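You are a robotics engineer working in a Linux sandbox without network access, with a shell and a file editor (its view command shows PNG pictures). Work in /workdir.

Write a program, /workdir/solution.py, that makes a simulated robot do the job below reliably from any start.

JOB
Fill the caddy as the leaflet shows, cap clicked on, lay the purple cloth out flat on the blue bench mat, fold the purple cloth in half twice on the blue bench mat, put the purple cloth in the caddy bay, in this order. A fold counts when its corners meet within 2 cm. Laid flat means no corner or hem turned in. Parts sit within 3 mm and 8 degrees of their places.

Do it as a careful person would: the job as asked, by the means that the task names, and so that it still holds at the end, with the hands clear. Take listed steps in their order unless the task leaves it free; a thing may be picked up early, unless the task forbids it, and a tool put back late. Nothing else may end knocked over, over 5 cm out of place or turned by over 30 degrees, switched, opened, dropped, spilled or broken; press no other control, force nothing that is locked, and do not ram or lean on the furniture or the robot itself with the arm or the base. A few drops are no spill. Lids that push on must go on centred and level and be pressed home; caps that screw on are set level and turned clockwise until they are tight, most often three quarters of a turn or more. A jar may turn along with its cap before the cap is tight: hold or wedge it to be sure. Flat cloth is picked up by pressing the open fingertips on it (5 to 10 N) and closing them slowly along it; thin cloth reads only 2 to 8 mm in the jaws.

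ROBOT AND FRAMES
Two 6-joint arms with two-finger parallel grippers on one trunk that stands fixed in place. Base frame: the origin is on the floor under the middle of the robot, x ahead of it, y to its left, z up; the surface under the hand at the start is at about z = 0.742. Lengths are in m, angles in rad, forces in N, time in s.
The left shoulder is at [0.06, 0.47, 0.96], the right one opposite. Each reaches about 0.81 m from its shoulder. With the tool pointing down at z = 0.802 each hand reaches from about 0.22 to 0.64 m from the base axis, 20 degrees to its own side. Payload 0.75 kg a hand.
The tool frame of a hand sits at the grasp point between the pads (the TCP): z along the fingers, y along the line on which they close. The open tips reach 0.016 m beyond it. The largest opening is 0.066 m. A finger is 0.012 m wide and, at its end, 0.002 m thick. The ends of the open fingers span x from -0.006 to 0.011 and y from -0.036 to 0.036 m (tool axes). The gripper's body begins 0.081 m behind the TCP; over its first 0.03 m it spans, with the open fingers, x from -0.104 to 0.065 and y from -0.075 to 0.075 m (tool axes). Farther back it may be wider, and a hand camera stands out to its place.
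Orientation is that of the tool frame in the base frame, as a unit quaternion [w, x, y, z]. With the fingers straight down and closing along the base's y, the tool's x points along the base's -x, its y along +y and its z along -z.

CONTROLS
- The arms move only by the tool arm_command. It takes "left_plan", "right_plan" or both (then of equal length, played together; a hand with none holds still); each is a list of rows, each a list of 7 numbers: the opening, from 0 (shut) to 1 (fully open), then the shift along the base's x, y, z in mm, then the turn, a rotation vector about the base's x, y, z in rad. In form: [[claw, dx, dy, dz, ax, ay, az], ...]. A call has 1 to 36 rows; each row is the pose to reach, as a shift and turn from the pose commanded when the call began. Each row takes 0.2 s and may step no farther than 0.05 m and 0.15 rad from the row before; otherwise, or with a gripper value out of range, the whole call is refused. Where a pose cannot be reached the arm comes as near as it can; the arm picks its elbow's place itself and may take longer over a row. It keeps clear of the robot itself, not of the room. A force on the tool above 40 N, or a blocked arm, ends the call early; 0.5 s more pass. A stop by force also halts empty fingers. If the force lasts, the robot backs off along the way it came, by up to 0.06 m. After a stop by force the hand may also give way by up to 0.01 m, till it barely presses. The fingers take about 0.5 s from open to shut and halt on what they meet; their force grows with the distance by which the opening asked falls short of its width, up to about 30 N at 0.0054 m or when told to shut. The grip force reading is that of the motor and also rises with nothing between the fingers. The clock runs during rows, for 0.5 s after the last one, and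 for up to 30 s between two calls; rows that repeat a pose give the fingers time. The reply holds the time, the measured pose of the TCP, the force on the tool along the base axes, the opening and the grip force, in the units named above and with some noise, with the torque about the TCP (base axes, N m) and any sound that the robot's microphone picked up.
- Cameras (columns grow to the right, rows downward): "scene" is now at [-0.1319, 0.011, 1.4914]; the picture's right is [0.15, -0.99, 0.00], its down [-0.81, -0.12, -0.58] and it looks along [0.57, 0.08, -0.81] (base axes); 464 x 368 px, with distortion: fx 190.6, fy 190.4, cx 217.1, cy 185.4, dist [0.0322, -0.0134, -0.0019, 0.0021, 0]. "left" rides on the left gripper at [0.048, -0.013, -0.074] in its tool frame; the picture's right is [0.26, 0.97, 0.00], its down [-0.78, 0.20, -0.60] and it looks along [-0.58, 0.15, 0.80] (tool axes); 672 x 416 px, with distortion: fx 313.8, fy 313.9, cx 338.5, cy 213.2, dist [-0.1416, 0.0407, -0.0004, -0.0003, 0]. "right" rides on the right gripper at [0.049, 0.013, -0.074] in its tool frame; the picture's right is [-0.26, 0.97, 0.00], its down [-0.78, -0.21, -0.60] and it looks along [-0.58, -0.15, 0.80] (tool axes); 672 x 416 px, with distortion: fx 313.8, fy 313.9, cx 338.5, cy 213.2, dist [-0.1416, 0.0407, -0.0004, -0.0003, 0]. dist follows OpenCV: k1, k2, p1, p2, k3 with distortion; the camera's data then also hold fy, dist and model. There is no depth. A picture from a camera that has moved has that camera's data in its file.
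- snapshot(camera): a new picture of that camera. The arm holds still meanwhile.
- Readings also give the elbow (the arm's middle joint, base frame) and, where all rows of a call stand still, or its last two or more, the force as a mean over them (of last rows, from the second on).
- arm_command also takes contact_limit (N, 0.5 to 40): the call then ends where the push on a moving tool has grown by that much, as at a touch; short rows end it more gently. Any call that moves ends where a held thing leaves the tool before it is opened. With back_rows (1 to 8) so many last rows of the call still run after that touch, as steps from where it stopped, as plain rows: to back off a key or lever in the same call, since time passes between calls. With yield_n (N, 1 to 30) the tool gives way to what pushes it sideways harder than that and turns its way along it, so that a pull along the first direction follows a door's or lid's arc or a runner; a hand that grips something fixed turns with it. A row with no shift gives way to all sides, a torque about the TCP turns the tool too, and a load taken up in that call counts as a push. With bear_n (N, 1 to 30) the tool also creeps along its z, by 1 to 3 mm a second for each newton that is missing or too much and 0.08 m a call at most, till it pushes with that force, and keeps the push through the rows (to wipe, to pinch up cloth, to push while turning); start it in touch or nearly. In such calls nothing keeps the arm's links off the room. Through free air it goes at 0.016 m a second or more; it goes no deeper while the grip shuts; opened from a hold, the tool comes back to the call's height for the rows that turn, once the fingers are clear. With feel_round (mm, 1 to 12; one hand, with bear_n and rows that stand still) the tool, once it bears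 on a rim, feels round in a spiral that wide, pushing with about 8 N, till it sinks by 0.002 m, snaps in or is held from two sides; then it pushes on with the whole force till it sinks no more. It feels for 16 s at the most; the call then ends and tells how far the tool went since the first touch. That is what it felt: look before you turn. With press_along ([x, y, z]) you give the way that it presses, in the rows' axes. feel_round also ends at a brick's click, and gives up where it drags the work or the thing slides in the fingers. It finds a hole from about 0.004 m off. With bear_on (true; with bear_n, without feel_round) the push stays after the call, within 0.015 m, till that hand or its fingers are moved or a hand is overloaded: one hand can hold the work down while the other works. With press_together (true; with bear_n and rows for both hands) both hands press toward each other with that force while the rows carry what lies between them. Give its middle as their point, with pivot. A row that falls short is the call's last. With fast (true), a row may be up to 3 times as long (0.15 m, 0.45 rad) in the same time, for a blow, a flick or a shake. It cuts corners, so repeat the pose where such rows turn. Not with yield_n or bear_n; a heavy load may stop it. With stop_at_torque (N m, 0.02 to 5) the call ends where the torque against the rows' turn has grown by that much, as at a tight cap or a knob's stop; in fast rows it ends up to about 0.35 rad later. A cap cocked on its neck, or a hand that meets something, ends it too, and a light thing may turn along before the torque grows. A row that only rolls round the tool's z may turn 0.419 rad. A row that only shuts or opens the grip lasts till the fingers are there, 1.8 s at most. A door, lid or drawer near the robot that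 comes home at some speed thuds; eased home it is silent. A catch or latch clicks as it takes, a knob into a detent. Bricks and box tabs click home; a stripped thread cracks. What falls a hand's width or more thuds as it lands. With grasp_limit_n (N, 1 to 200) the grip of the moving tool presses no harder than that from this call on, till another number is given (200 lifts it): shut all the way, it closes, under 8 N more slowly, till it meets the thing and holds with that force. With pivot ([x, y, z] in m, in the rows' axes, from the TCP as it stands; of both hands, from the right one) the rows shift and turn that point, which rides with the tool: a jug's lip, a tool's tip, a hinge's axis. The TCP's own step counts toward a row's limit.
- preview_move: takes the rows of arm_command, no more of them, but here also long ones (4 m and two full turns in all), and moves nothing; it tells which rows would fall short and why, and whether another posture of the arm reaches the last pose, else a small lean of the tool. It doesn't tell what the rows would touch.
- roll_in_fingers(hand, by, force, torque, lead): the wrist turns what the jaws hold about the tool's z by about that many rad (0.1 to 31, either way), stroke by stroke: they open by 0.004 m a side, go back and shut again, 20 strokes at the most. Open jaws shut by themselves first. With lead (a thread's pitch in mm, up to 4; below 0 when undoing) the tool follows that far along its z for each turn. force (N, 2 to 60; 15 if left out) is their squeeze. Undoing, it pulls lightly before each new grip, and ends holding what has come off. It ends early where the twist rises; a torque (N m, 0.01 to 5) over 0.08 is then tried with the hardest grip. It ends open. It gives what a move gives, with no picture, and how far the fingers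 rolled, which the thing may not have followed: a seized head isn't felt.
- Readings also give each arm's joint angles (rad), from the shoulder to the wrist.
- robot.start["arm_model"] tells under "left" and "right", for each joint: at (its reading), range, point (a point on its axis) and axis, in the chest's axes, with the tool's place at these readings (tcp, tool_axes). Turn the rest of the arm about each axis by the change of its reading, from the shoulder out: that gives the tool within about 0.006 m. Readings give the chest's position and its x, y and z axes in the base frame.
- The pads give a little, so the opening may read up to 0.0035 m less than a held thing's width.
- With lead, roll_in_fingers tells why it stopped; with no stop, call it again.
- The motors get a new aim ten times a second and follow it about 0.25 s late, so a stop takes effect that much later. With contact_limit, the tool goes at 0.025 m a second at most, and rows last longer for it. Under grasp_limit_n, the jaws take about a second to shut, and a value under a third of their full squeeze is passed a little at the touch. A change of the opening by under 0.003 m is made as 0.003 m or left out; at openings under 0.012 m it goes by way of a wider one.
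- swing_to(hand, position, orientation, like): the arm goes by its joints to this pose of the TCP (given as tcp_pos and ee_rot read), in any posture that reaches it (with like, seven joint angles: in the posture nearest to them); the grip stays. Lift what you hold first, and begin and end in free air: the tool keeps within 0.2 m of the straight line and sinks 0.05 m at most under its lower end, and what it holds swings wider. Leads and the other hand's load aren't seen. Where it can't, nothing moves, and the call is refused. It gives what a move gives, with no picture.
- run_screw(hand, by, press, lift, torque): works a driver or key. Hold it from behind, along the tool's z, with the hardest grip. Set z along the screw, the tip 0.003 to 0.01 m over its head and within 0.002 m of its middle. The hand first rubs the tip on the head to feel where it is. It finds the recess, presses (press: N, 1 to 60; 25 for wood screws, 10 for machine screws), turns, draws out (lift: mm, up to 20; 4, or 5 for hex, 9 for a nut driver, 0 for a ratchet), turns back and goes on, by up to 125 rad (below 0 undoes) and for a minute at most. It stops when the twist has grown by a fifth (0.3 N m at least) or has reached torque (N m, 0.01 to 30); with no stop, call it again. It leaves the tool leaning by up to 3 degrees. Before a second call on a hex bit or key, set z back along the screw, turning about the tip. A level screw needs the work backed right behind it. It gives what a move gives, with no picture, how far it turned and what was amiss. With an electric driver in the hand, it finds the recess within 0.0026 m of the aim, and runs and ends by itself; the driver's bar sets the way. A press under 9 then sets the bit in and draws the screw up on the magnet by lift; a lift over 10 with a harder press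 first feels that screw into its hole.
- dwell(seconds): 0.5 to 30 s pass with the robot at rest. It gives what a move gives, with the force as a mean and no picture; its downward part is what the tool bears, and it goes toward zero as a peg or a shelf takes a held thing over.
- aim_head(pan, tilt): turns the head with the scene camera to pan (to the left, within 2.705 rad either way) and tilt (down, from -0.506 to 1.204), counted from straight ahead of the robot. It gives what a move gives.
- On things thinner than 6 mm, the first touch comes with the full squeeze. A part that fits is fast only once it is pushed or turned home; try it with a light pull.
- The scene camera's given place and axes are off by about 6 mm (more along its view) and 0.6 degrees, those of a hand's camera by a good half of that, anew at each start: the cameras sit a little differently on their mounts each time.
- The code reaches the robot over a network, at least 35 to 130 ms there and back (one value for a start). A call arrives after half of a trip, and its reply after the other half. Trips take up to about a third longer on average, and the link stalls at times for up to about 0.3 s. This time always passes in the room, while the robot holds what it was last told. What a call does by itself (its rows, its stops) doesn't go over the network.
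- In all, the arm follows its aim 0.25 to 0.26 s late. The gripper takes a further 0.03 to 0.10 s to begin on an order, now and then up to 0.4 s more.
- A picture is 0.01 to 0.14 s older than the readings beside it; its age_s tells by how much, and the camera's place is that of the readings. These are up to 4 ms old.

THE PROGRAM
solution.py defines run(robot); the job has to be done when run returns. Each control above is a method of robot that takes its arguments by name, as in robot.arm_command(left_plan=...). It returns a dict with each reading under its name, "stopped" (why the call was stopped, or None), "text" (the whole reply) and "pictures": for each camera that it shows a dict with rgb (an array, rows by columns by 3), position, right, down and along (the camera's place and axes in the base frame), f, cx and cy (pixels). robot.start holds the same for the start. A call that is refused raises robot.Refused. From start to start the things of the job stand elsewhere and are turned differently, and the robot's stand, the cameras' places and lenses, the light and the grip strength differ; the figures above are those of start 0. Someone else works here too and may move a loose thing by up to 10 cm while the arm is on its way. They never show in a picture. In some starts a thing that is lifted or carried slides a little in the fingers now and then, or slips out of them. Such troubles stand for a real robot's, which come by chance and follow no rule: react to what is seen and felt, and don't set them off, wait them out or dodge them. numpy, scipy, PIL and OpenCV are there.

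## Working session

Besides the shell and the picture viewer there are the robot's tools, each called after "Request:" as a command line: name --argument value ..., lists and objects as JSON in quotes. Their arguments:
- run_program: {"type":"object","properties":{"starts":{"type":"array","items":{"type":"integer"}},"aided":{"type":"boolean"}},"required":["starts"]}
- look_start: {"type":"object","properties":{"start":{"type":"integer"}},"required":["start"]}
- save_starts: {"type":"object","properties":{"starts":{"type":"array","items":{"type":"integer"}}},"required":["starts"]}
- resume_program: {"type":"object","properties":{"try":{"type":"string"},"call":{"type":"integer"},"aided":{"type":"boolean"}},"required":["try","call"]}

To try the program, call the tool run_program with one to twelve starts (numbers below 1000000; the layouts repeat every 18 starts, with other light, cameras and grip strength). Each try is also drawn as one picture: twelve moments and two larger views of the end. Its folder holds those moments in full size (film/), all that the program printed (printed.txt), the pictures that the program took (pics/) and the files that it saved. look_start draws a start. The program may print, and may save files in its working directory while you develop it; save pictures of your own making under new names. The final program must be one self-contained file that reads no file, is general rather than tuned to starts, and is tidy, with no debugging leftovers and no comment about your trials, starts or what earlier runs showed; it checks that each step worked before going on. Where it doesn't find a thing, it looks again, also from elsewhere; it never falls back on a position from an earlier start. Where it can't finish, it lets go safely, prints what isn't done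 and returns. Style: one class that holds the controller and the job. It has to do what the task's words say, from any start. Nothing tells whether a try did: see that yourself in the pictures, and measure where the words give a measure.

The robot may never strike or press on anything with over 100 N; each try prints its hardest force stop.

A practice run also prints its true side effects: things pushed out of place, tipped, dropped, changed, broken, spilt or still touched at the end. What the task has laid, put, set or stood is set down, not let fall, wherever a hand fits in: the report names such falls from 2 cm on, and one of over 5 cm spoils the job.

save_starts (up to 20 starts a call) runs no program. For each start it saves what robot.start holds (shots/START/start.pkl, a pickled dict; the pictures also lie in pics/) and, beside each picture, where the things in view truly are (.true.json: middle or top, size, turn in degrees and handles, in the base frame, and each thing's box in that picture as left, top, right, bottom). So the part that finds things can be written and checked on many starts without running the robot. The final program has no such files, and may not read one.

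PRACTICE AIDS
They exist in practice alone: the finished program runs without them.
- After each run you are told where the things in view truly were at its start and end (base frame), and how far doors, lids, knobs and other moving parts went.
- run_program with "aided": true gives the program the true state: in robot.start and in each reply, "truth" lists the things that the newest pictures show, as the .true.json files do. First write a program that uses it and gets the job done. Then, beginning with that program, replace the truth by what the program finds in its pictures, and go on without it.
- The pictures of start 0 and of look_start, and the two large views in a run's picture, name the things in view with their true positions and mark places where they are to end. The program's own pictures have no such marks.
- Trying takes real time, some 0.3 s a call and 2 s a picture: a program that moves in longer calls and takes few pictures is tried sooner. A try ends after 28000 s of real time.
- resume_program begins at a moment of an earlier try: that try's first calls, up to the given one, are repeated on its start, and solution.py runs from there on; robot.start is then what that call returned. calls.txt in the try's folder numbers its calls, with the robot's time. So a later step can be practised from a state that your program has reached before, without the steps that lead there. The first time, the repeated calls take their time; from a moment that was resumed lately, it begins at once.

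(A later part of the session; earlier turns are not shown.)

```bash
cd /workdir && wc -l src/*.py dev/cl.py dev/rec.py && cat src/50_parts.py
```

```text
   287 src/10_geom.py
   279 src/20_vision.py
   101 src/30_cloth_vision.py
   326 src/40_robot.py
   397 src/50_parts.py
   215 src/60_cloth.py
   162 src/70_spread.py
   132 src/80_fold.py
    29 src/85_stow.py
    35 dev/cl.py
    52 dev/rec.py
  2015 total

    # ------------------------------------------------------------ finding the caddy's parts

    def free_feet(self):
        """The places on the mat where a part can stand."""
        feet = carry(self.landmark("mat"), lattice((*-MAT_HALF, 0), (2 * MAT_HALF[0], 0, 0), (0, 2 * MAT_HALF[1], 0), spacing=0.003))
        return feet[(outside(self.landmark("caddy"), CADDY_HALF, feet[:, :2]) > 0.005) & self.clear_of_leaflet(feet)]

    def clear_of_leaflet(self, points):
        return outside(self.leaflet @ frame((LEAFLET_FOOT / 2, 0, 0)), (LEAFLET_FOOT / 2, LEAFLET_HALF), points[:, :2]) > 0

    def floor(self, points):
        """The points of the bench, the bay's floor or the foam that lie under these."""
        local = carry(np.linalg.inv(self.landmark("caddy")), points)
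        heights = np.all(np.abs(local[..., :2]) < CADDY_HALF, -1) * np.where(local[..., 0] > FOAM_NEAR, FOAM_HEIGHT, FLOOR_HEIGHT)
        return points + UP * (heights - local[..., 2])[..., None]

    def likely_places(self, views, name, anywhere):
        """Feet and axes at which the pictures show a part's colour: standing on the mat, or fallen anywhere too."""
        radii, heights, _ = profile_of(name)
        colour, level = MARKS[name]

        def marked(points):
            shown, seen = 0.0, 0.0
            for view in views:
                pixels, apart = project(view, points), 1.0
                if name == "cap":
                    around = sample(view.rgb[..., 1], project(view, points[:, None] + 0.021 * bearing(np.arange(8) * np.pi / 4)))
                    apart = np.mean(around < 0.96 * sample(view.rgb[..., 1], pixels)[:, None], 1) > 0.7
                shown, seen = shown + apart * sample(view.maps[colour] * view.clear, pixels), seen + sample(view.clear, pixels)
            return shown > 0.3 + 0.2 * seen
        feet = self.free_feet()
        if anywhere:
            feet = self.floor(ground_grid((TRUNK_FRONT, -0.75), (0.85, 0.25), 0.004).reshape(-1, 3))
            feet = feet[self.clear_of_leaflet(feet)]
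        standing = feet[marked(feet + UP * level)]
        places = [(standing, np.tile(UP, (len(standing), 1)))]
        if anywhere:
            for slope in (0,) if name == "cap" else (0, -0.22, 0.22):
                marks = feet + UP * (radii[0] + slope * (level - heights[-1] * (slope < 0)))
                marks = marks[marked(marks) & ((outside(self.landmark("caddy"), CADDY_HALF, marks[:, :2]) < 0.1) | (slope == 0))]
                for axis in unit(bearing(np.arange(0, np.pi, 0.26) if name == "cap" else np.arange(0, 2 * np.pi, 0.13)) + UP * slope):
                    places.append((marks - level * axis, np.tile(axis, (len(marks), 1))))
        feet, axes = (np.vstack(column) for column in zip(*places))
        cores = feet[:, None] + axes[:, None] * np.arange(0.006, heights[-1] - 0.005, 0.008)[:, None]
        room = cKDTree(carry(self.landmark("caddy"), caddy_points())).query(cores, distance_upper_bound=0.02)[0].min(1, initial=1)
        feet, axes = feet[room > 0.6 * radii[0]], axes[room > 0.6 * radii[0]]
        if anywhere and (name != "cap" or "bottle" in self.seated):
            return np.vstack([feet, self.seat(name)[:3, 3]]), np.vstack([axes, UP])
        return feet, axes

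    def find_parts(self, views, names, anywhere=False):
        """Note where the pictures show these parts; returns the names of those found."""
        found = []
        if anywhere:
            views = [hide(view, carry(self.leaflet, leaflet_points()[::7]), 5) for view in views]
        for name in [name for name in self.parts if name not in names] + [name for name in PROFILES if name in names]:
            if name in names:
                shown = views
                for wall in caddy_walls() if anywhere and name in ("cap", "tube") else ():
                    shown = [hide(view, carry(self.landmark("caddy"), wall)) for view in shown]
                feet, axes = self.likely_places(shown, name, anywhere)
                scores = part_likeness(shown, name, feet, axes) - 0.3 * np.abs(axes[:, 2]) * (axes[:, 2] < 0.9)
                scores -= 0.2 * (outside(self.landmark("mat"), MAT_HALF, feet[:, :2]) > 0) * (name == "cap")
                for place in self.mistaken:
                    scores -= 0.3 * (np.linalg.norm(feet - place, axis=1) < 0.035)
                print('    find',name,len(feet),scores.max(initial=0).round(2),*((feet[scores.argmax()],axes[scores.argmax()]) if len(feet) else ()))
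                if scores.max(initial=0) < 0.5:
                    continue
                foot, axis = feet[scores.argmax()], axes[scores.argmax()]
                self.parts[name] = frame(foot, turn(UP * heading_of(axis)) @ turn((0, np.arccos(min(axis[2], 1)), 0)))
                found.append(name)
            views = [hide(view, carry(self.parts[name], part_points(name))) for view in views]
        return found

    def search(self, name):
        """Look over the bench again for a part, and for the others that are not in their places yet."""
        views, loose = [], [part for part in PROFILES if part not in self.seated]
        self.parts.pop(name, None)
        shoulder = self.arms["right"].points[0]
        around = [tool_pose(above(shoulder + reach * bearing(heading), 0.24), heading, lean)
                  for reach, lean, way in ((0.3, 0.0, 1), (0.52, 0.3, -1)) for heading in (-0.3, 0.3, 0.8, 1.25)[::way]]
        for pose in around + self.lookouts():
            if self.clearance(self.obstacles(arm="left"), hand_points(OPENING), [pose]) > 0.02:
                self.travel("right", pose, grip=1.0)
                views.append(self.look("right"))
        if name not in self.find_parts(views, loose, anywhere=True):
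            raise Trouble(f"the {name} is not to be seen")

    def sight(self, name, view):
        """Correct a part's place by a near picture; False if it is not where it was."""
        pose, middle, fits = self.parts[name], frame(UP * profile_of(name)[1][-1] / 2), []
        lying = abs(pose[2, 2]) < 0.7
        if name == "cap" or not lying:
            start = frame(self.floor((pose @ middle)[:3, 3])) if lying else pose
            fits.append(fit_part(view, name, [start], (0.005, 0.005, 0.001, 0.004, 0.004)))
        if name == "cap" or lying:
            start = pose @ middle @ frame(axes=turn((0, 0 if lying else np.pi / 2, 0)))
            swings = (0, 0.4, -0.4, 0.8, -0.8, 1.2, -1.2, 1.6) if name == "cap" else (0, 0.15, -0.15)
            fits.append(fit_part(view, name, [start @ frame(axes=turn((swing, 0, 0))) @ np.linalg.inv(middle) for swing in swings],
                                 (0.0015, 0.005, 0.005, 0.1, 0.04)))
        fit = max(fits, key=lambda other: other.support)
        likeness = part_likeness([view], name, fit.pose[None, :3, 3], fit.pose[None, :3, 2])[0]
        print('    sight',name,(fit.found*1000).round(1),round(fit.support,2),round(likeness,2))
        if fit.support < 0.15 or likeness < 0.38:
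            return False
        found = self.tool(view.camera) @ np.linalg.inv(view.tool) @ fit.pose
        if abs(found[2, 2]) > 0.7:
            inverted = name == "cap" and shows_hollow(view, fit.pose)
            axes = pose[:3, :3] if pose[2, 2] * (1 - 2 * inverted) > 0.7 else turn((0, np.pi * inverted, 0))
            found = frame((found @ middle)[:3, 3], axes) @ np.linalg.inv(middle)
        self.parts[name] = found
        return True

    # ------------------------------------------------------------ taking and setting down parts

    def seat(self, name):
        """Where a part belongs."""
        if name == "cap":
            return self.parts["bottle"] @ frame(UP * CAP_SEAT)
        return self.landmark("caddy") @ frame((*SOCKETS[name][:2], FLOOR_HEIGHT))

    def off_floor(self, pose):
        """A tool's pose, raised as far as it takes to keep the fingertips out of the floor."""
        tips = carry(pose, FINGER_EDGE[1:3] * (1, 0, 1))
        return shifted(pose, UP * max((self.floor(tips) - tips)[:, 2].max(), 0))

    def free_spot(self, name):
        """A place on the mat, handy for the right arm, with nothing near it."""
        feet = self.free_feet()[::23]
        others = [carry(pose, part_points(part)) for part, pose in self.parts.items() if part != name]
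        room = self.obstacles(name).query(feet)[0] + 0.03
        room = np.minimum(room, cKDTree(np.vstack(others)).query(feet)[0]) if others else room
        room = np.minimum(room, 0.06 - outside(self.landmark("mat"), MAT_HALF, feet[:, :2]))
        stretch = np.abs(np.linalg.norm((feet - self.arms["right"].points[0])[:, :2], axis=1) - 0.45)
        return feet[np.argmax(np.minimum(room, 0.16) - 0.7 * np.maximum(stretch, 0.05))]

    def plan_setting(self, name, in_hand, spot, obstacles):
        """How awkward it is to set a held part down at a spot, upright if it can be, and the tool's pose for that."""
        radii, heights, _ = profile_of(name)
        points, natural, options = hand_points(2 * radii[0] + 0.016), self.heading("right", spot), [(9.0, 0, None)]
        ways = [(0.0, swing) for swing in np.arange(-3, 3.1, 0.3)] + list(product((-np.pi / 2, np.pi / 2), repeat=2))
        for tilt, swing in ways:
            foot = spot + (UP * radii[0] + np.sign(tilt) * heights[-1] / 2 * bearing(natural + swing)) * (tilt != 0)
            pose = self.off_floor(pose_to_hold(in_hand, foot, natural + swing, tilt))
            effort = np.arccos(np.clip(-pose[2, 2], -1, 1)) + 0.05 * abs(swing) + 2 * (tilt != 0)
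            way = [shifted(pose, UP * 0.04), pose, pose @ frame(-UP * STAND_OFF)]
            if effort < min(options)[0] and pose[2, 2] < -0.45 and self.reaches("right", *way) and self.clearance(obstacles, points, way) > 0.006:
                options.append((effort, len(options), pose))
        return min(options)[::2]

    def grasps(self, name):
        """The tool's poses that might take a part, each with how awkward it is."""
        pose, natural = self.parts[name], self.heading("right", self.parts[name][:3, 3])
        point = carry(pose, UP * GRIP_HEIGHTS[name])
        if pose[2, 2] > 0.7:
            return [(abs(lean - 0.15) + 0.5 * abs(swing), tool_pose(point, natural + swing, lean))
                    for swing in np.arange(-2.4, 2.5, 0.15) for lean in np.arange(-0.3, 0.8, 0.15)]
        if pose[2, 2] < -0.7:
            stances = product([point], natural + np.arange(-1.6, 1.7, 0.4), (-0.75, -0.6, 0.6, 0.75))
        else:
            points = [point] if name == "cap" else [point, point - 0.02 * pose[:3, 2]]
            stances = product(points, heading_of(pose[:3, 2]) + np.array([0, np.pi]), np.arange(-0.8, 0.85, 0.1))
        poses = [self.off_floor(tool_pose(*stance)) for stance in stances]
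        spot, obstacles = self.free_spot(name), self.obstacles(name)
        options = [(self.plan_setting(name, np.linalg.inv(grasp) @ pose, spot, obstacles)[0], grasp)
                   for grasp in poses if self.reaches("right", grasp)]
        return [(effort + 60 * abs(aside), grasp @ frame((0, aside, 0)))
                for effort, grasp in options for aside in (0, 0.007, -0.007, 0.015, -0.015)]

    def plan_grasp(self, name, *ignored):
        """The handiest grasp of a part: the room that it leaves the hand, and its pose."""
        obstacles, points = self.obstacles(name, *ignored), hand_points(opening_for(name))
        firm, best = self.obstacles(name, "caddy", *ignored), (-2.0, -1.0, None)
        for effort, grasp in sorted(self.grasps(name), key=lambda option: option[0]):
            if best[0] > 0.014 - 0.003 * effort:
                break
            way = [grasp @ frame(-UP * STAND_OFF), grasp, shifted(grasp, UP * 0.045)]
            room = self.clearance(obstacles, points, way) if self.reaches("right", *way) else -1.0
            if -1 < room < 0.005 and self.parts[name][2, 2] < 0.7:
                wedged = [(firm, points), (obstacles, points[points[:, 2] < -0.03]), (obstacles, points[points[:, 2] > 0.012])]
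                room = min(0.005, *(self.clearance(*pair, way, 0.004) for pair in wedged)) - 0.001
            if min(room, 0.014) - 0.003 * effort > best[0]:
                best = min(room, 0.014) - 0.003 * effort, room, grasp
                chosen = round(effort,2), grasp[:3,2].round(2)
        print('    grasp',name,round(best[1],3),*(chosen if best[2] is not None else ()))
        return best[1:]

    def pick(self, name, crowded=False):
        """Take a part and lift it off the mat, if need be after moving another out of the way."""
        opening = opening_for(name) / OPENING
        for _ in range(10):
            if name not in self.parts:
                self.search(name)
            if self.in_place(name):
                return
            room, grasp = self.plan_grasp(name)
            others = [part for part in self.parts if part != name and part not in self.seated]
            if room < 0.008 and not crowded and self.plan_grasp(name, *others)[0] > room + 0.004:
                self.pick(max(others, key=lambda part: self.plan_grasp(name, part)[0]
                              - 0.02 * np.linalg.norm((self.parts[part] - self.parts[name])[:2, 3])), crowded=True)
                self.set_aside()
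                continue
            if room < 0.002:
                raise Trouble(f"no room to grasp the {name}")
            planned = self.parts[name]
            self.travel("right", grasp @ frame(-UP * STAND_OFF), grip=opening)
            view = self.look("right")
            if not self.sight(name, view):
                self.mistaken += [planned[:3, 3]] * (planned[2, 2] < 0.7)
                if not self.find_parts([view], [name]):
                    self.search(name)
                continue
            change = np.abs(difference(planned, self.parts[name]))
            if change[:3].max() > 0.012 or change[3:].max() > 0.3:
                continue
            grip = np.linalg.inv(planned) @ grasp
            grasp = self.off_floor(self.parts[name] @ grip)
            self.go("right", grasp @ frame(-UP * STAND_OFF * 0.7), grasp, step=0.015, free=False)
            planned = self.parts[name]
            if self.sight(name, self.look("right")) and self.parts[name][:3, 2] @ planned[:3, 2] > 0.9:
                grasp = self.off_floor(self.parts[name] @ grip)
                print('    miss',(difference(self.tool("right"),grasp)*1000).round(1))
                if np.linalg.norm((grasp - self.tool("right"))[:3, 3]) > 0.0025:
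                    self.go("right", grasp, free=False)
                self.set_grip("right", 0.0)
                if -0.006 < self.gap("right") - 2 * profile_of(name)[0][0] < 0.0005:
                    in_hand = np.linalg.inv(self.tool("right")) @ self.parts[name]
                    self.held = name, centred(in_hand)
                    self.go("right", shifted(self.tool("right"), UP * 0.045), step=0.015)
                    return
                self.set_grip("right", opening)
            self.go("right", self.tool("right") @ frame(-UP * STAND_OFF), step=0.02)
        raise Trouble(f"could not take the {name}")

    def in_place(self, name):
        """Whether a part that was last seen stands in its socket."""
        return name != "cap" and np.abs((self.parts[name] - self.seat(name))[:3, 2:] / (0.14, 0.004)).max() < 1

    def sight_held(self, view):
        """Find how the held part sits in the fingers; it may have slid along itself or swung between the pads."""
        name, in_hand = self.held[0], squared(self.held[1])
        for swings in ((0,), (0, -0.15, 0.15, -0.3, 0.3, -0.5, 0.5)):
            starts = [view.tool @ frame(axes=turn((0, swing, 0))) @ in_hand @ frame(UP * slide)
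                      for swing in swings for slide in (0, 0.007, -0.007, -0.014, -0.021, -0.028)]
            fit = fit_part(view, name, starts, (0.003, 0.0015, 0.003, 0.015, 0.04))
            if fit.support > 0.22:
                break
        print('    held',name,((np.linalg.inv(view.tool @ in_hand)@fit.pose)[:3,3]*1000).round(1),round(fit.support,2),fit.in_view.sum(),len(starts))
        self.held = name, np.linalg.inv(view.tool) @ fit.pose

    def set_aside(self):
        """Set the held part down at a free spot, upright if the grasp allows it."""
        name = self.held[0]
        spot, obstacles = self.free_spot(name), self.obstacles(name)
        pose = self.plan_setting(name, self.held[1], spot, obstacles)[1]
        if pose is None:
            raise Trouble(f"no place to set the {name} down")
        self.travel("right", shifted(pose, UP * 0.035))
        self.sight_held(self.look("right"))
        better = self.plan_setting(name, self.held[1], spot, obstacles)[1]
        pose = better if better is not None and np.abs(difference(pose, better)).max() < 0.5 else pose
        self.go("right", shifted(pose, UP * 0.006), shifted(pose, -UP * 0.002), step=0.006, free=False)
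        left = self.tool("right") @ self.held[1]
        lying = left[2, 2] < 0.7
        self.let_go(frame(above(left[:2, 3], lying * profile_of(name)[0][0]),
                          turn(UP * heading_of(left[:2, 2])) @ turn((0, lying * np.pi / 2, 0))))

    def let_go(self, pose):
        """Leave the held part at a pose and draw the hand back."""
        self.parts[self.held[0]], self.held = pose, None
        self.set_grip("right", (self.gap("right") + 0.016) / OPENING)
        self.go("right", self.tool("right") @ frame(-UP * STAND_OFF), step=0.02)

    # ------------------------------------------------------------ filling the caddy

    def hold(self, foot, heading, tilt=0.0):
        return pose_to_hold(self.held[1], foot, heading, tilt)

    def plan_fitting(self, name):
        """The heading at which the hand has most room to put the held part on its seat."""
        seat, tilt = self.seat(name)[:3, 3], 0.0 if name == "cap" else TILT
        obstacles, points = self.obstacles(name, "bottle" if name == "cap" else name), hand_points(self.gap("right") + 0.012)
        options = []
        for swing in np.arange(-1.5, 1.6, 0.25):
            heading = self.heading("right", seat) + swing
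            way = [self.hold(seat + UP * height, heading, tilt * share)
                   for height, share in ((0.055, 1), (0.018, 1), (0.012, 0), (0, 0))]
            if self.reaches("right", *way):
                options.append((min(self.clearance(obstacles, points, way), 0.014) - 0.003 * abs(swing), heading))
        if not options:
            raise Trouble(f"the place of the {name} is out of reach")
        print('    fitting',name,round(max(options)[0],3),round(max(options)[1]-self.heading("right", seat),2))
        return max(options)[1]

    def foot(self):
        """Where the held part's foot is."""
        return (self.tool("right") @ self.held[1])[:3, 3]

    def aim(self, name):
        """Look at the held part and its seat; returns the seat's point as the arm's readings place it."""
        view = self.look("right")
        self.sight_held(view)
        if name == "cap":
            self.sight("bottle", hide(view, carry(view.tool @ self.held[1], part_points("cap")), 4))
            return self.seat(name)[:3, 3]
        return (self.tool("right") @ np.linalg.inv(view.tool) @ self.seat(name))[:3, 3]

    def line_up(self, name, offsets, heading, tilt):
        """Bring the held part's foot to these offsets from its seat, looking before each; returns the seat's point."""
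        for offset in offsets:
            seat = self.aim(name)
            self.go("right", self.hold(seat + offset, heading, tilt), step=0.008)
        for _ in range(3):
            print('    off',((self.foot()-seat-offset)*1000).round(1))
            if np.linalg.norm((self.foot() - seat - offset)[:2]) < 0.0015:
                break
            self.go("right", self.hold(seat + offset, heading, tilt))
        return seat

    def push_down(self, force):
        """Press straight down with a force, by leading each joint as far as its motor gives under it."""
        arm = self.arms["right"]
        torques = -force * chain(arm, arm.angles)[1][2]
        goal = arm.angles + torques / STIFFNESS + np.sign(torques) * DEAD_BAND * (np.abs(torques) > 0.5)
        return self.send({"right": np.linspace(arm.command, goal, 4)[[1, 2, 3, 3]]})

    def insert(self, name):
        """Dip the held part's foot into its socket edge first, right it and push it home; False if it does not go in."""
        heading, depth = self.plan_fitting(name), FOAM_HEIGHT - FLOOR_HEIGHT
        ahead, mouth = bearing(heading), UP * (depth + SOCKETS[name][2] * TILT)
        self.travel("right", self.hold(self.seat(name)[:3, 3] + mouth + UP * 0.03, heading, TILT))
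        seat = self.line_up(name, [mouth + 0.0025 * ahead + UP * height for height in (0.016, 0.005)], heading, TILT)
        self.go("right", self.hold(seat + mouth + 0.0025 * ahead - UP * 0.003, heading, TILT), step=0.004, free=False)
        dipped = UP * (self.foot() - seat)[2]
        print('    dip',((self.foot()-seat-mouth)*1000).round(1))
        for offset, tilt in ((dipped - 0.002 * ahead, TILT), (mouth - 0.001 * ahead - UP * 0.007, TILT),
                             (UP * (depth - 0.011), 0.0)):
            self.go("right", self.hold(seat + offset, heading, tilt), step=0.004, free=False)
            print('    step',((self.foot()-seat-offset)*1000).round(1))
        self.unsettle()
        if self.foot()[2] < seat[2] + depth - 0.005:
            seat = self.aim(name)
            self.go("right", self.hold(seat - UP * 0.003, heading), step=0.008, free=False)
            print('    down',((self.foot()-seat)*1000).round(1))
            self.unsettle()
            miss = self.aim(name) - self.foot()
            print('    miss',(miss*1000).round(1))
            if np.linalg.norm(miss) < 0.005:
                return True
        self.go("right", shifted(self.tool("right"), UP * 0.04), step=0.015)
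        return False

    def click_cap(self):
        """Set the held cap on the bottle and press till it snaps; False if it does not."""
        heading = self.plan_fitting("cap")
        self.travel("right", self.hold(self.seat("cap")[:3, 3] + UP * 0.05, heading))
        seat = self.line_up("cap", [UP * 0.032, UP * 0.018], heading, 0.0)
        for height in (0.009, 0.0):
            self.go("right", self.hold(seat + UP * height, heading), step=0.004, free=False)
            print('    step',((self.foot()-seat-UP*height)*1000).round(1))
        snapped = False
        for force in (12, 18, 24, 30, 35):
            if snapped or self.foot()[2] > seat[2] + 0.008:
                break
            self.push_down(force)
            snapped = "snap" in self.reading["text"]
            print('    pressed',force,((self.foot()-seat)*1000).round(1),self.reading['right_contact_force'],snapped)
        self.push_down(0)
        self.unsettle()
        if not snapped:
            self.go("right", shifted(self.tool("right"), UP * 0.04), step=0.015)
        return snapped

    def fit_in(self, name):
        """Put a part into its socket, or the cap onto the bottle, and see that it is there."""
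        for _ in range(9):
            try:
                self.pick(name)
                if self.held and self.parts[name][2, 2] < 0.7:
                    self.set_aside()
                    continue
                if self.held:
                    if not any(self.click_cap() if name == "cap" else self.insert(name) for _ in range(3)):
                        self.set_aside()
                        continue
                    self.let_go(self.seat(name))
                    if not self.sight(name, self.look("right")):
                        del self.parts[name]
                        continue
            except Slipped:
                print('    SLIPPED')
                self.go("right", shifted(self.tool("right"), UP * 0.05))
                continue
            self.seated.append(name)
            return
        raise Trouble(f"the {name} does not go into its place")
```

```bash
cd /workdir && cat src/40_robot.py
```

```text
class CaddyJob:
    """The controller of both arms, and the job."""

    # ------------------------------------------------------------ state and readings

    def __init__(self, robot):
        self.robot = robot
        self.reading = robot.start
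        self.arms = {side: self.make_arm(side) for side in SIDES}
        self.slots = {"left": slice(0, 15), "right": slice(15, 30), "mat": slice(30, 33), "caddy": slice(33, 36)}
        self.belief = np.zeros(36)
        self.doubt = None
        self.leaflet = None
        self.parts, self.seated, self.mistaken = {}, [], []
        self.held = None
        self.cloth, self.spent = None, []

    def make_arm(self, side):
        start = self.robot.start
        model, chest = start["arm_model"][side], np.array(start["chest position"])
        arm = SimpleNamespace(
            home=np.array(model["at"])[JOINTS], points=np.array(model["point"])[JOINTS] + chest,
            axes=unit(np.array(model["axis"])[JOINTS]), limits=np.array(model["range"])[JOINTS],
            home_pose=frame(model["tcp"] + chest, Rotation.from_matrix(np.transpose(model["tool_axes"])).as_matrix()),
            grip=1.0, flip=0, first_picture=start["pictures"][side])
        arm.angles, arm.command = arm.home.copy(), arm.home.copy()
        arm.given_mount = arm.mount = np.linalg.inv(arm.home_pose) @ self.camera_pose(start["pictures"][side])
        return arm

    @staticmethod
    def camera_pose(picture):
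        axes = np.c_[picture["right"], picture["down"], picture["along"]]
        return frame(picture["position"], Rotation.from_matrix(axes).as_matrix())

    def take_reading(self, reply):
        self.reading = reply
        for side, arm in self.arms.items():
            angles = np.array(reply[side + "_joint angles"])[JOINTS]
            pose, jacobian = chain(arm, angles)
            arm.angles = angles + np.linalg.pinv(jacobian[:3]) @ (reply[side + "_tcp_pos"] - pose[:3, 3])

    def tool(self, side):
        """Where the tool truly is."""
        return bent_chain(self.arms[side], self.arms[side].angles, self.belief[self.slots[side]])[0]

    def gap(self, side):
        return self.reading[side + "_finger_gap"]

    def landmark(self, name):
        return flat_frame(self.belief[self.slots[name]])

    # ------------------------------------------------------------ motion

    def angles_for(self, side, pose, guess=None):
        arm = self.arms[side]
        return joint_angles(arm, pose, arm.angles if guess is None else guess, self.belief[self.slots[side]])

    def send(self, commands, grips=None, **options):
        """Play joint commands as rows; False if the arm stopped or fell short."""
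        rows = {side: np.array([self.arms[side].command, *path]) for side, path in commands.items()}
        strides = np.max([[np.linalg.norm(difference(*(chain(self.arms[side], end)[0] for end in ends)).reshape(2, 3),
                                          axis=1) / (0.046, 0.135) for ends in zip(path, path[1:])]
                          for side, path in rows.items()], (0, 2))
        times = np.concatenate([np.linspace(row, row + 1, int(stride) + 2)[1:] for row, stride in enumerate(strides)])
        for first in range(0, len(times), 36):
            plans = {}
            for side, path in rows.items():
                arm, plan = self.arms[side], plans.setdefault(side + "_plan", [])
                origin = chain(arm, arm.command)[0]
                openings = np.broadcast_to((grips or {}).get(side, arm.grip), len(strides))
                for time in times[first:first + 36]:
                    arm.command = np.array([np.interp(time, range(len(path)), joint) for joint in path.T])
                    arm.grip = float(openings[int(np.ceil(time)) - 1])
                    change = difference(origin, chain(arm, arm.command)[0])
                    plan.append([arm.grip, *(change[:3] * 1000).tolist(), *change[3:].tolist()])
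            self.take_reading(self.robot.arm_command(**plans, **options))
            halted = self.reading["stopped"] or "short" in self.reading["text"]
            for side in commands if halted else ():
                self.arms[side].command = self.arms[side].angles.copy()
            if self.held and self.gap("right") < 0.008:
                del self.parts[self.held[0]]
                self.held = None
                raise Slipped("a part slipped out of the fingers")
            if halted:
                return False
        return True

    def move(self, paths, step=0.04, grips=None, free=True, **options):
        """Take the tools through true poses, leading each joint by its friction's dead band."""
        paths = {side: [self.tool(side), *path] for side, path in paths.items()}
        changes = {side: np.array([difference(*ends) for ends in zip(path, path[1:])]) for side, path in paths.items()}
        lengths = np.max([np.linalg.norm(change.reshape(-1, 2, 3), axis=2) / (step, 0.12)
                          for change in changes.values()], (0, 2))
        times = np.concatenate([np.linspace(leg, leg + 1, int(length) + 2)[1:] for leg, length in enumerate(lengths)])
        last = times[-1] - (times[-2] if len(times) > 1 else 0.0)
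        times = np.r_[times[:-1], times[-1] - last * np.array([0.4, 0.12, 0.0])]
        commands, leads = {}, {}
        for side, path in paths.items():
            arm, commands[side] = self.arms[side], []
            angles = anchor = arm.angles
            lead = np.clip(arm.command - angles, -DEAD_BAND, DEAD_BAND)
            for time in times:
                leg = int(np.ceil(time)) - 1
                angles = self.angles_for(side, nudge(path[leg], changes[side][leg] * (time - leg)), angles)[0]
                moved = np.abs(angles - anchor) > 0.001
                lead, anchor = np.where(moved, np.sign(angles - anchor) * DEAD_BAND, lead), np.where(moved, angles, anchor)
                commands[side].append(angles + lead)
            leads[side] = lead
        done = self.send(commands, grips, **options)
        for side in paths if done and free else ():
            self.arms[side].command = self.arms[side].angles + leads[side]
        return done

    def go(self, side, *poses, grip=None, **options):
        return self.move({side: poses}, grips=None if grip is None else {side: grip}, **options)

    def set_grip(self, side, grip, **options):
        return self.send({side: [self.arms[side].command]}, {side: grip}, **options)

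    def obstacles(self, *skipped, arm=None):
        """The things on the bench, and an arm if asked, as a tree of points."""
        points = [carry(self.leaflet, leaflet_points())]
        if arm:
            tool, hand = self.tool(arm), hand_points(self.gap(arm))
            wrist, ball = carry(tool, (0, 0, -HAND)), 0.04 * unit(lattice((-1, -1, -1), *2 * np.eye(3), spacing=0.7))
            bones = [lattice(wrist, end - wrist, spacing=0.03) for end in (self.reading[arm + "_elbow"], carry(tool, (0, 0, -0.13)))]
            points += [carry(tool, hand), (np.vstack(bones)[:, None] + ball).reshape(-1, 3)]
        points += [] if "caddy" in skipped else [carry(self.landmark("caddy"), caddy_points())]
        points += [carry(pose, part_points(name)) for name, pose in self.parts.items() if name not in skipped]
        return cKDTree(np.vstack(points))

    @staticmethod
    def clearance(obstacles, points, poses, spacing=0.012):
        """How near points that ride with the tool come to the obstacles on the way through these poses."""
        way = [poses[0]]
        for start, end in zip(poses, poses[1:]):
            change = difference(start, end)
            count = int((np.linalg.norm(change[:3]) + 0.15 * np.linalg.norm(change[3:])) / spacing) + 1
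            way += [nudge(start, change * (index + 1) / count) for index in range(count)]
        placed = np.array([carry(pose, points) for pose in way])
        from_trunk = np.maximum(placed[..., 0] - TRUNK_FRONT, placed[..., 2] - TRUNK_TOP).min() - 0.012
        from_bench = (placed[..., 2] + 0.012 * (points[:, 2] > -0.03)).min() - BENCH
        return min(obstacles.query(placed, distance_upper_bound=0.03)[0].min(), from_trunk, from_bench, 0.03)

    def reaches(self, side, *poses):
        """Whether the arm goes through these poses well within its joints' range."""
        angles = np.array([posture(self.arms[side], pose) for pose in poses])
        return bool(np.all((angles > EASY_RANGE[0]) & (angles < EASY_RANGE[1])) and np.all(np.abs(np.diff(angles[:, 5])) < 3))

    def heading(self, side, point):
        """The direction in which an arm points when it reaches for a point."""
        return heading_of(np.asarray(point)[:2] - self.arms[side].points[0][:2])

    def travel(self, side, goal, grip=None):
        """Go to a pose by the shortest of several ways that keeps the hand and its load clear of the things."""
        start, obstacles = self.tool(side), self.obstacles(*self.held[:1] if self.held else (), arm=OTHER[side])
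        points = hand_points(max(self.gap(side), (grip or 0) * OPENING))
        if self.held:
            points = np.vstack([points, carry(self.held[1], part_points(self.held[0]))])
        wanted = min(0.025, *(self.clearance(obstacles, points, [end]) - 0.002 for end in (start, goal)))
        best = (-np.inf, None)
        for height, retreat in ((0, 0), (0.88, 0), (0.94, 0), (0.94, 0.06), (1.0, 0.06), (1.0, 0.14), (1.1, 0.14)):
            stops = [shifted(end, UP * max(height - end[2, 3], 0) - retreat * bearing(self.heading(side, end[:3, 3])))
                     for end in (start, goal) if height]
            if all(self.reaches(side, pose) for pose in stops):
                way = self.by_joints(side, [start, *stops, goal])
                best = max(best, (self.clearance(obstacles, points, [start, *way], 0.02), way), key=lambda option: option[0])
            if best[0] >= wanted:
                break
        if best[0]<wanted: print('    travel',len(best[1]),round(best[0],3),round(wanted,3))
        self.go(side, *best[1], grip=grip, step=0.045)
        if np.linalg.norm((self.tool(side) - goal)[:3, 3]) > 0.03:
            raise Trouble(f"the {side} arm was stopped on its way")

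    def by_joints(self, side, stops):
        """The poses that a tool passes while the joints turn evenly from each stop to the next."""
        arm, way = self.arms[side], []
        for start, end in zip(stops, stops[1:]):
            first, last = posture(arm, start), posture(arm, end)
            count = int(max(np.linalg.norm((end - start)[:3, 3]) / 0.036, np.linalg.norm(last - first) / 0.13)) + 1
            way += [chain(arm, angles)[0] for angles in np.linspace(first, last, count + 1)[1:-1]] + [end]
        return way

    def park(self, side):
        """Take a hand out of the other's way and out of the pictures."""
        if np.linalg.norm((self.tool(side) - PARKED[side])[:3, 3]) > 0.03:
            self.travel(side, PARKED[side])

    # ------------------------------------------------------------ looking

    def snapshot(self, camera):
        picture = self.robot.snapshot(camera=camera)["pictures"][camera]
        return self.make_view(camera, picture)

    def make_view(self, camera, picture):
        rgb = cv2.GaussianBlur(picture["rgb"].astype(np.float32), (0, 0), 0.7)
        view = SimpleNamespace(camera=camera, rgb=rgb, maps=colour_maps(rgb), pose=self.camera_pose(picture),
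                               focal=np.array([picture["f"], picture.get("fy", picture["f"])]),
                               centre=np.array([picture["cx"], picture["cy"]]),
                               distortion=picture.get("dist", np.zeros(5)), clear=np.ones(rgb.shape[:2], np.float32))
        if camera in SIDES:
            view.angles, view.gap = self.arms[camera].angles, self.gap(camera)
        return view

    def fit_mount(self, side, views):
        """Find how the camera sits on its hand from the outline of the open fingers."""
        arm, edges = self.arms[side], finger_edges(views[0].gap)
        brightest = SimpleNamespace(**vars(views[0]))
        brightest.rgb = np.max([view.rgb for view in views], 0)
        brightest.maps = colour_maps(brightest.rgb)

        def mount(change):
            return arm.given_mount @ nudge(np.eye(4), change)
        fit = fit_edges(brightest, lambda change: outline_pixels(brightest, edges, np.eye(4), mount(change)),
                        edges.colours, np.diag([0.003, 0.003, 0.007, 0.005, 0.005, 0.005]) ** 2, 0.5)
        arm.mount = mount(fit.found)
        return fit

    def register(self, view):
        """Correct a hand picture's pose, and the belief about arm, mat and caddy, by the edges it shows."""
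        side, arm = view.camera, self.arms[view.camera]
        view.clear = view.past_fingers = finger_mask(view, arm.mount, view.gap, 4)
        view.pose = bent_chain(arm, view.angles, self.belief[self.slots[side]])[0] @ arm.mount
        view.clear = hide(view, carry(self.leaflet, leaflet_points()[::7]), 6).clear
        if self.held:
            view.clear = hide(view, carry(self.tool(side) @ self.held[1], part_points(self.held[0])), 8).clear

        def tool_at(errors):
            return bent_chain(arm, view.angles, errors)[0]
        errors = self.belief[self.slots[side]]
        tool = tool_at(errors)
        link = np.zeros((12, 36))
        link[:6, self.slots[side]] = slopes(lambda values: difference(tool, tool_at(values)), errors)[1]
        link[6:, 30:] = np.eye(6)
        spread = link @ self.doubt @ link.T + np.diag(np.r_[POSE_NOISE, np.zeros(6)] ** 2)
        mat = mat_edges()
        caddy = caddy_edges(carry(np.linalg.inv(self.landmark("caddy")) @ tool, arm.mount[:3, 3]))

        def place(change):
            camera, places = nudge(tool, change[:6]) @ arm.mount, self.belief[30:] + change[6:]
            return np.concatenate([outline_pixels(view, mat, flat_frame(places[:3]), camera),
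                                   outline_pixels(view, caddy, flat_frame(places[3:]), camera)], 1)
        fit = fit_edges(view, place, np.r_[mat.colours, caddy.colours], spread)
        gain = self.doubt @ link.T @ np.linalg.inv(spread)
        self.belief = self.belief + gain @ fit.found
        self.doubt = self.doubt - gain @ (spread - fit.spread) @ gain.T
        view.tool = nudge(tool, fit.found[:6])
        view.pose, view.clear = view.tool @ arm.mount, view.past_fingers
        for name in self.seated:
            self.parts[name] = self.seat(name)
        count = len(mat.colours)
        fit.caddy = fit.heed[count:].sum(), fit.in_view[count:].sum()
        return fit

    def unsettle(self, shift=0.003):
        """Allow for the caddy having slid."""
        self.doubt[33:, 33:] += np.diag([shift, shift, 6 * shift]) ** 2

    def look(self, side):
        view = self.snapshot(side)
        fit = self.register(view)
        print('    look',(fit.found*1000).round(1),int(fit.heed.sum()),fit.in_view.sum(),'caddy',int(fit.caddy[0]),fit.caddy[1])
        return view

    @staticmethod
    def find_landmark(view, name):
        """Where the mat, the caddy or the leaflet stands in the head's picture, and how well it fits there."""
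        if name == "mat":
            half, reach, height = MAT_HALF, 12, 0.0
            patches = [(-half, half, {"mat": 3, "any": -1})]
        elif name == "caddy":
            (x, y), reach, height = CADDY_HALF, 40, RIM_HEIGHT
            patches = [((-x, -y), (FOAM_NEAR, y), {"light": 1, "mat": -2}),
                       ((FOAM_NEAR, -y), (x, y), {"dark": 2, "light": -1, "mat": -2}),
                       ((-x - 0.02, -y - 0.02), (x + 0.02, y + 0.02), {"mat": 1})]
        else:
            y, reach, height = LEAFLET_HALF, 28, 0.0
            patches = [((0, -y), (0.1, y), {"light": 1, "mat": -3}), ((-0.04, -y), (0, y), {"mat": 2}),
                       ((0, -y - 0.04), (0.06, y + 0.04), {"mat": 1})]
        place = best_placement(view, patches, np.radians(np.arange(-reach, reach + 1, 4)), BENCH + height)
        eye = carry(np.linalg.inv(flat_frame(place)), view.pose[:3, 3])
        edges = {"mat": mat_edges(), "caddy": caddy_edges(eye), "leaflet": leaflet_edges()}[name]
        fit = fit_edges(view, lambda change: outline_pixels(view, edges, flat_frame(place + change)),
                        edges.colours, np.diag([0.012, 0.012, 0.03]) ** 2)
        return place + fit.found, fit.heed.mean()

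    def calibrate(self, side, poses):
        """Take pictures from these poses and learn how the arm truly stands, in the order that explains them best."""
        views = []
        for pose in poses:
            self.travel(side, pose, grip=1.0)
            views.append(self.snapshot(side))
        self.fit_mount(side, views)
        belief, doubt = self.belief, self.doubt

        def learn(first, start):
            self.belief, self.doubt = start, doubt
            return sum(self.register(view).heed.sum() for view in views[first:] + views[:first]), first, self.belief
        tries = [learn(first, belief) for first in range(len(views))]
        print('CAL',side,[round(t[0]) for t in tries],round(learn(*max(tries, key=lambda attempt: attempt[:2])[1:])[0]))
        return views

    def survey(self):
        """Find the bench's things and learn how the right arm truly stands."""
        self.move({side: [shifted(PARKED[side], UP * 0.04)] for side in SIDES})
        scene = self.snapshot("scene")
        caddy, leaflet = self.find_landmark(scene, "caddy")[0], self.find_landmark(scene, "leaflet")[0]
        self.leaflet = flat_frame(leaflet)
        bare = hide(scene, lattice((TRUNK_FRONT + 0.01, -0.6, TRUNK_TOP), (-0.1, 0, 0), (0, 1.2, 0), spacing=0.1))
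        bare = hide(hide(bare, carry(self.leaflet, leaflet_points())), carry(flat_frame(caddy), caddy_points()))
        self.belief[30:] = np.r_[self.find_landmark(bare, "mat")[0], caddy]
        self.doubt = np.diag(np.r_[ARM_ERRORS, ARM_ERRORS, [0.004, 0.004, 0.015] * 2] ** 2)
        for axis in (30, 31):
            self.doubt[np.ix_([axis, axis + 3], [axis, axis + 3])] += 0.010 ** 2
        self.doubt[30, 30] += 0.008 ** 2
        views = self.calibrate("right", self.lookouts())
        self.leaflet = self.landmark("caddy") @ np.linalg.inv(flat_frame(caddy)) @ self.leaflet
        self.find_parts(views, PROFILES)

    def lookouts(self):
        """Poses from which the right hand sees the caddy and the mat around it."""
        x, y = self.belief[33:35]
        return [tool_pose((x + ahead, y + aside, height), heading, lean) for ahead, aside, height, heading, lean in
                ((-0.02, -0.10, 1.0, 0.7, 0.05), (0.06, -0.07, 1.0, 0.0, 0.45), (0.0, 0.03, 0.96, -0.4, -0.1),
                 (0.03, 0.13, 1.0, 0.2, 0.4), (0.0, 0.18, 1.0, 0.6, 0.05))]
```

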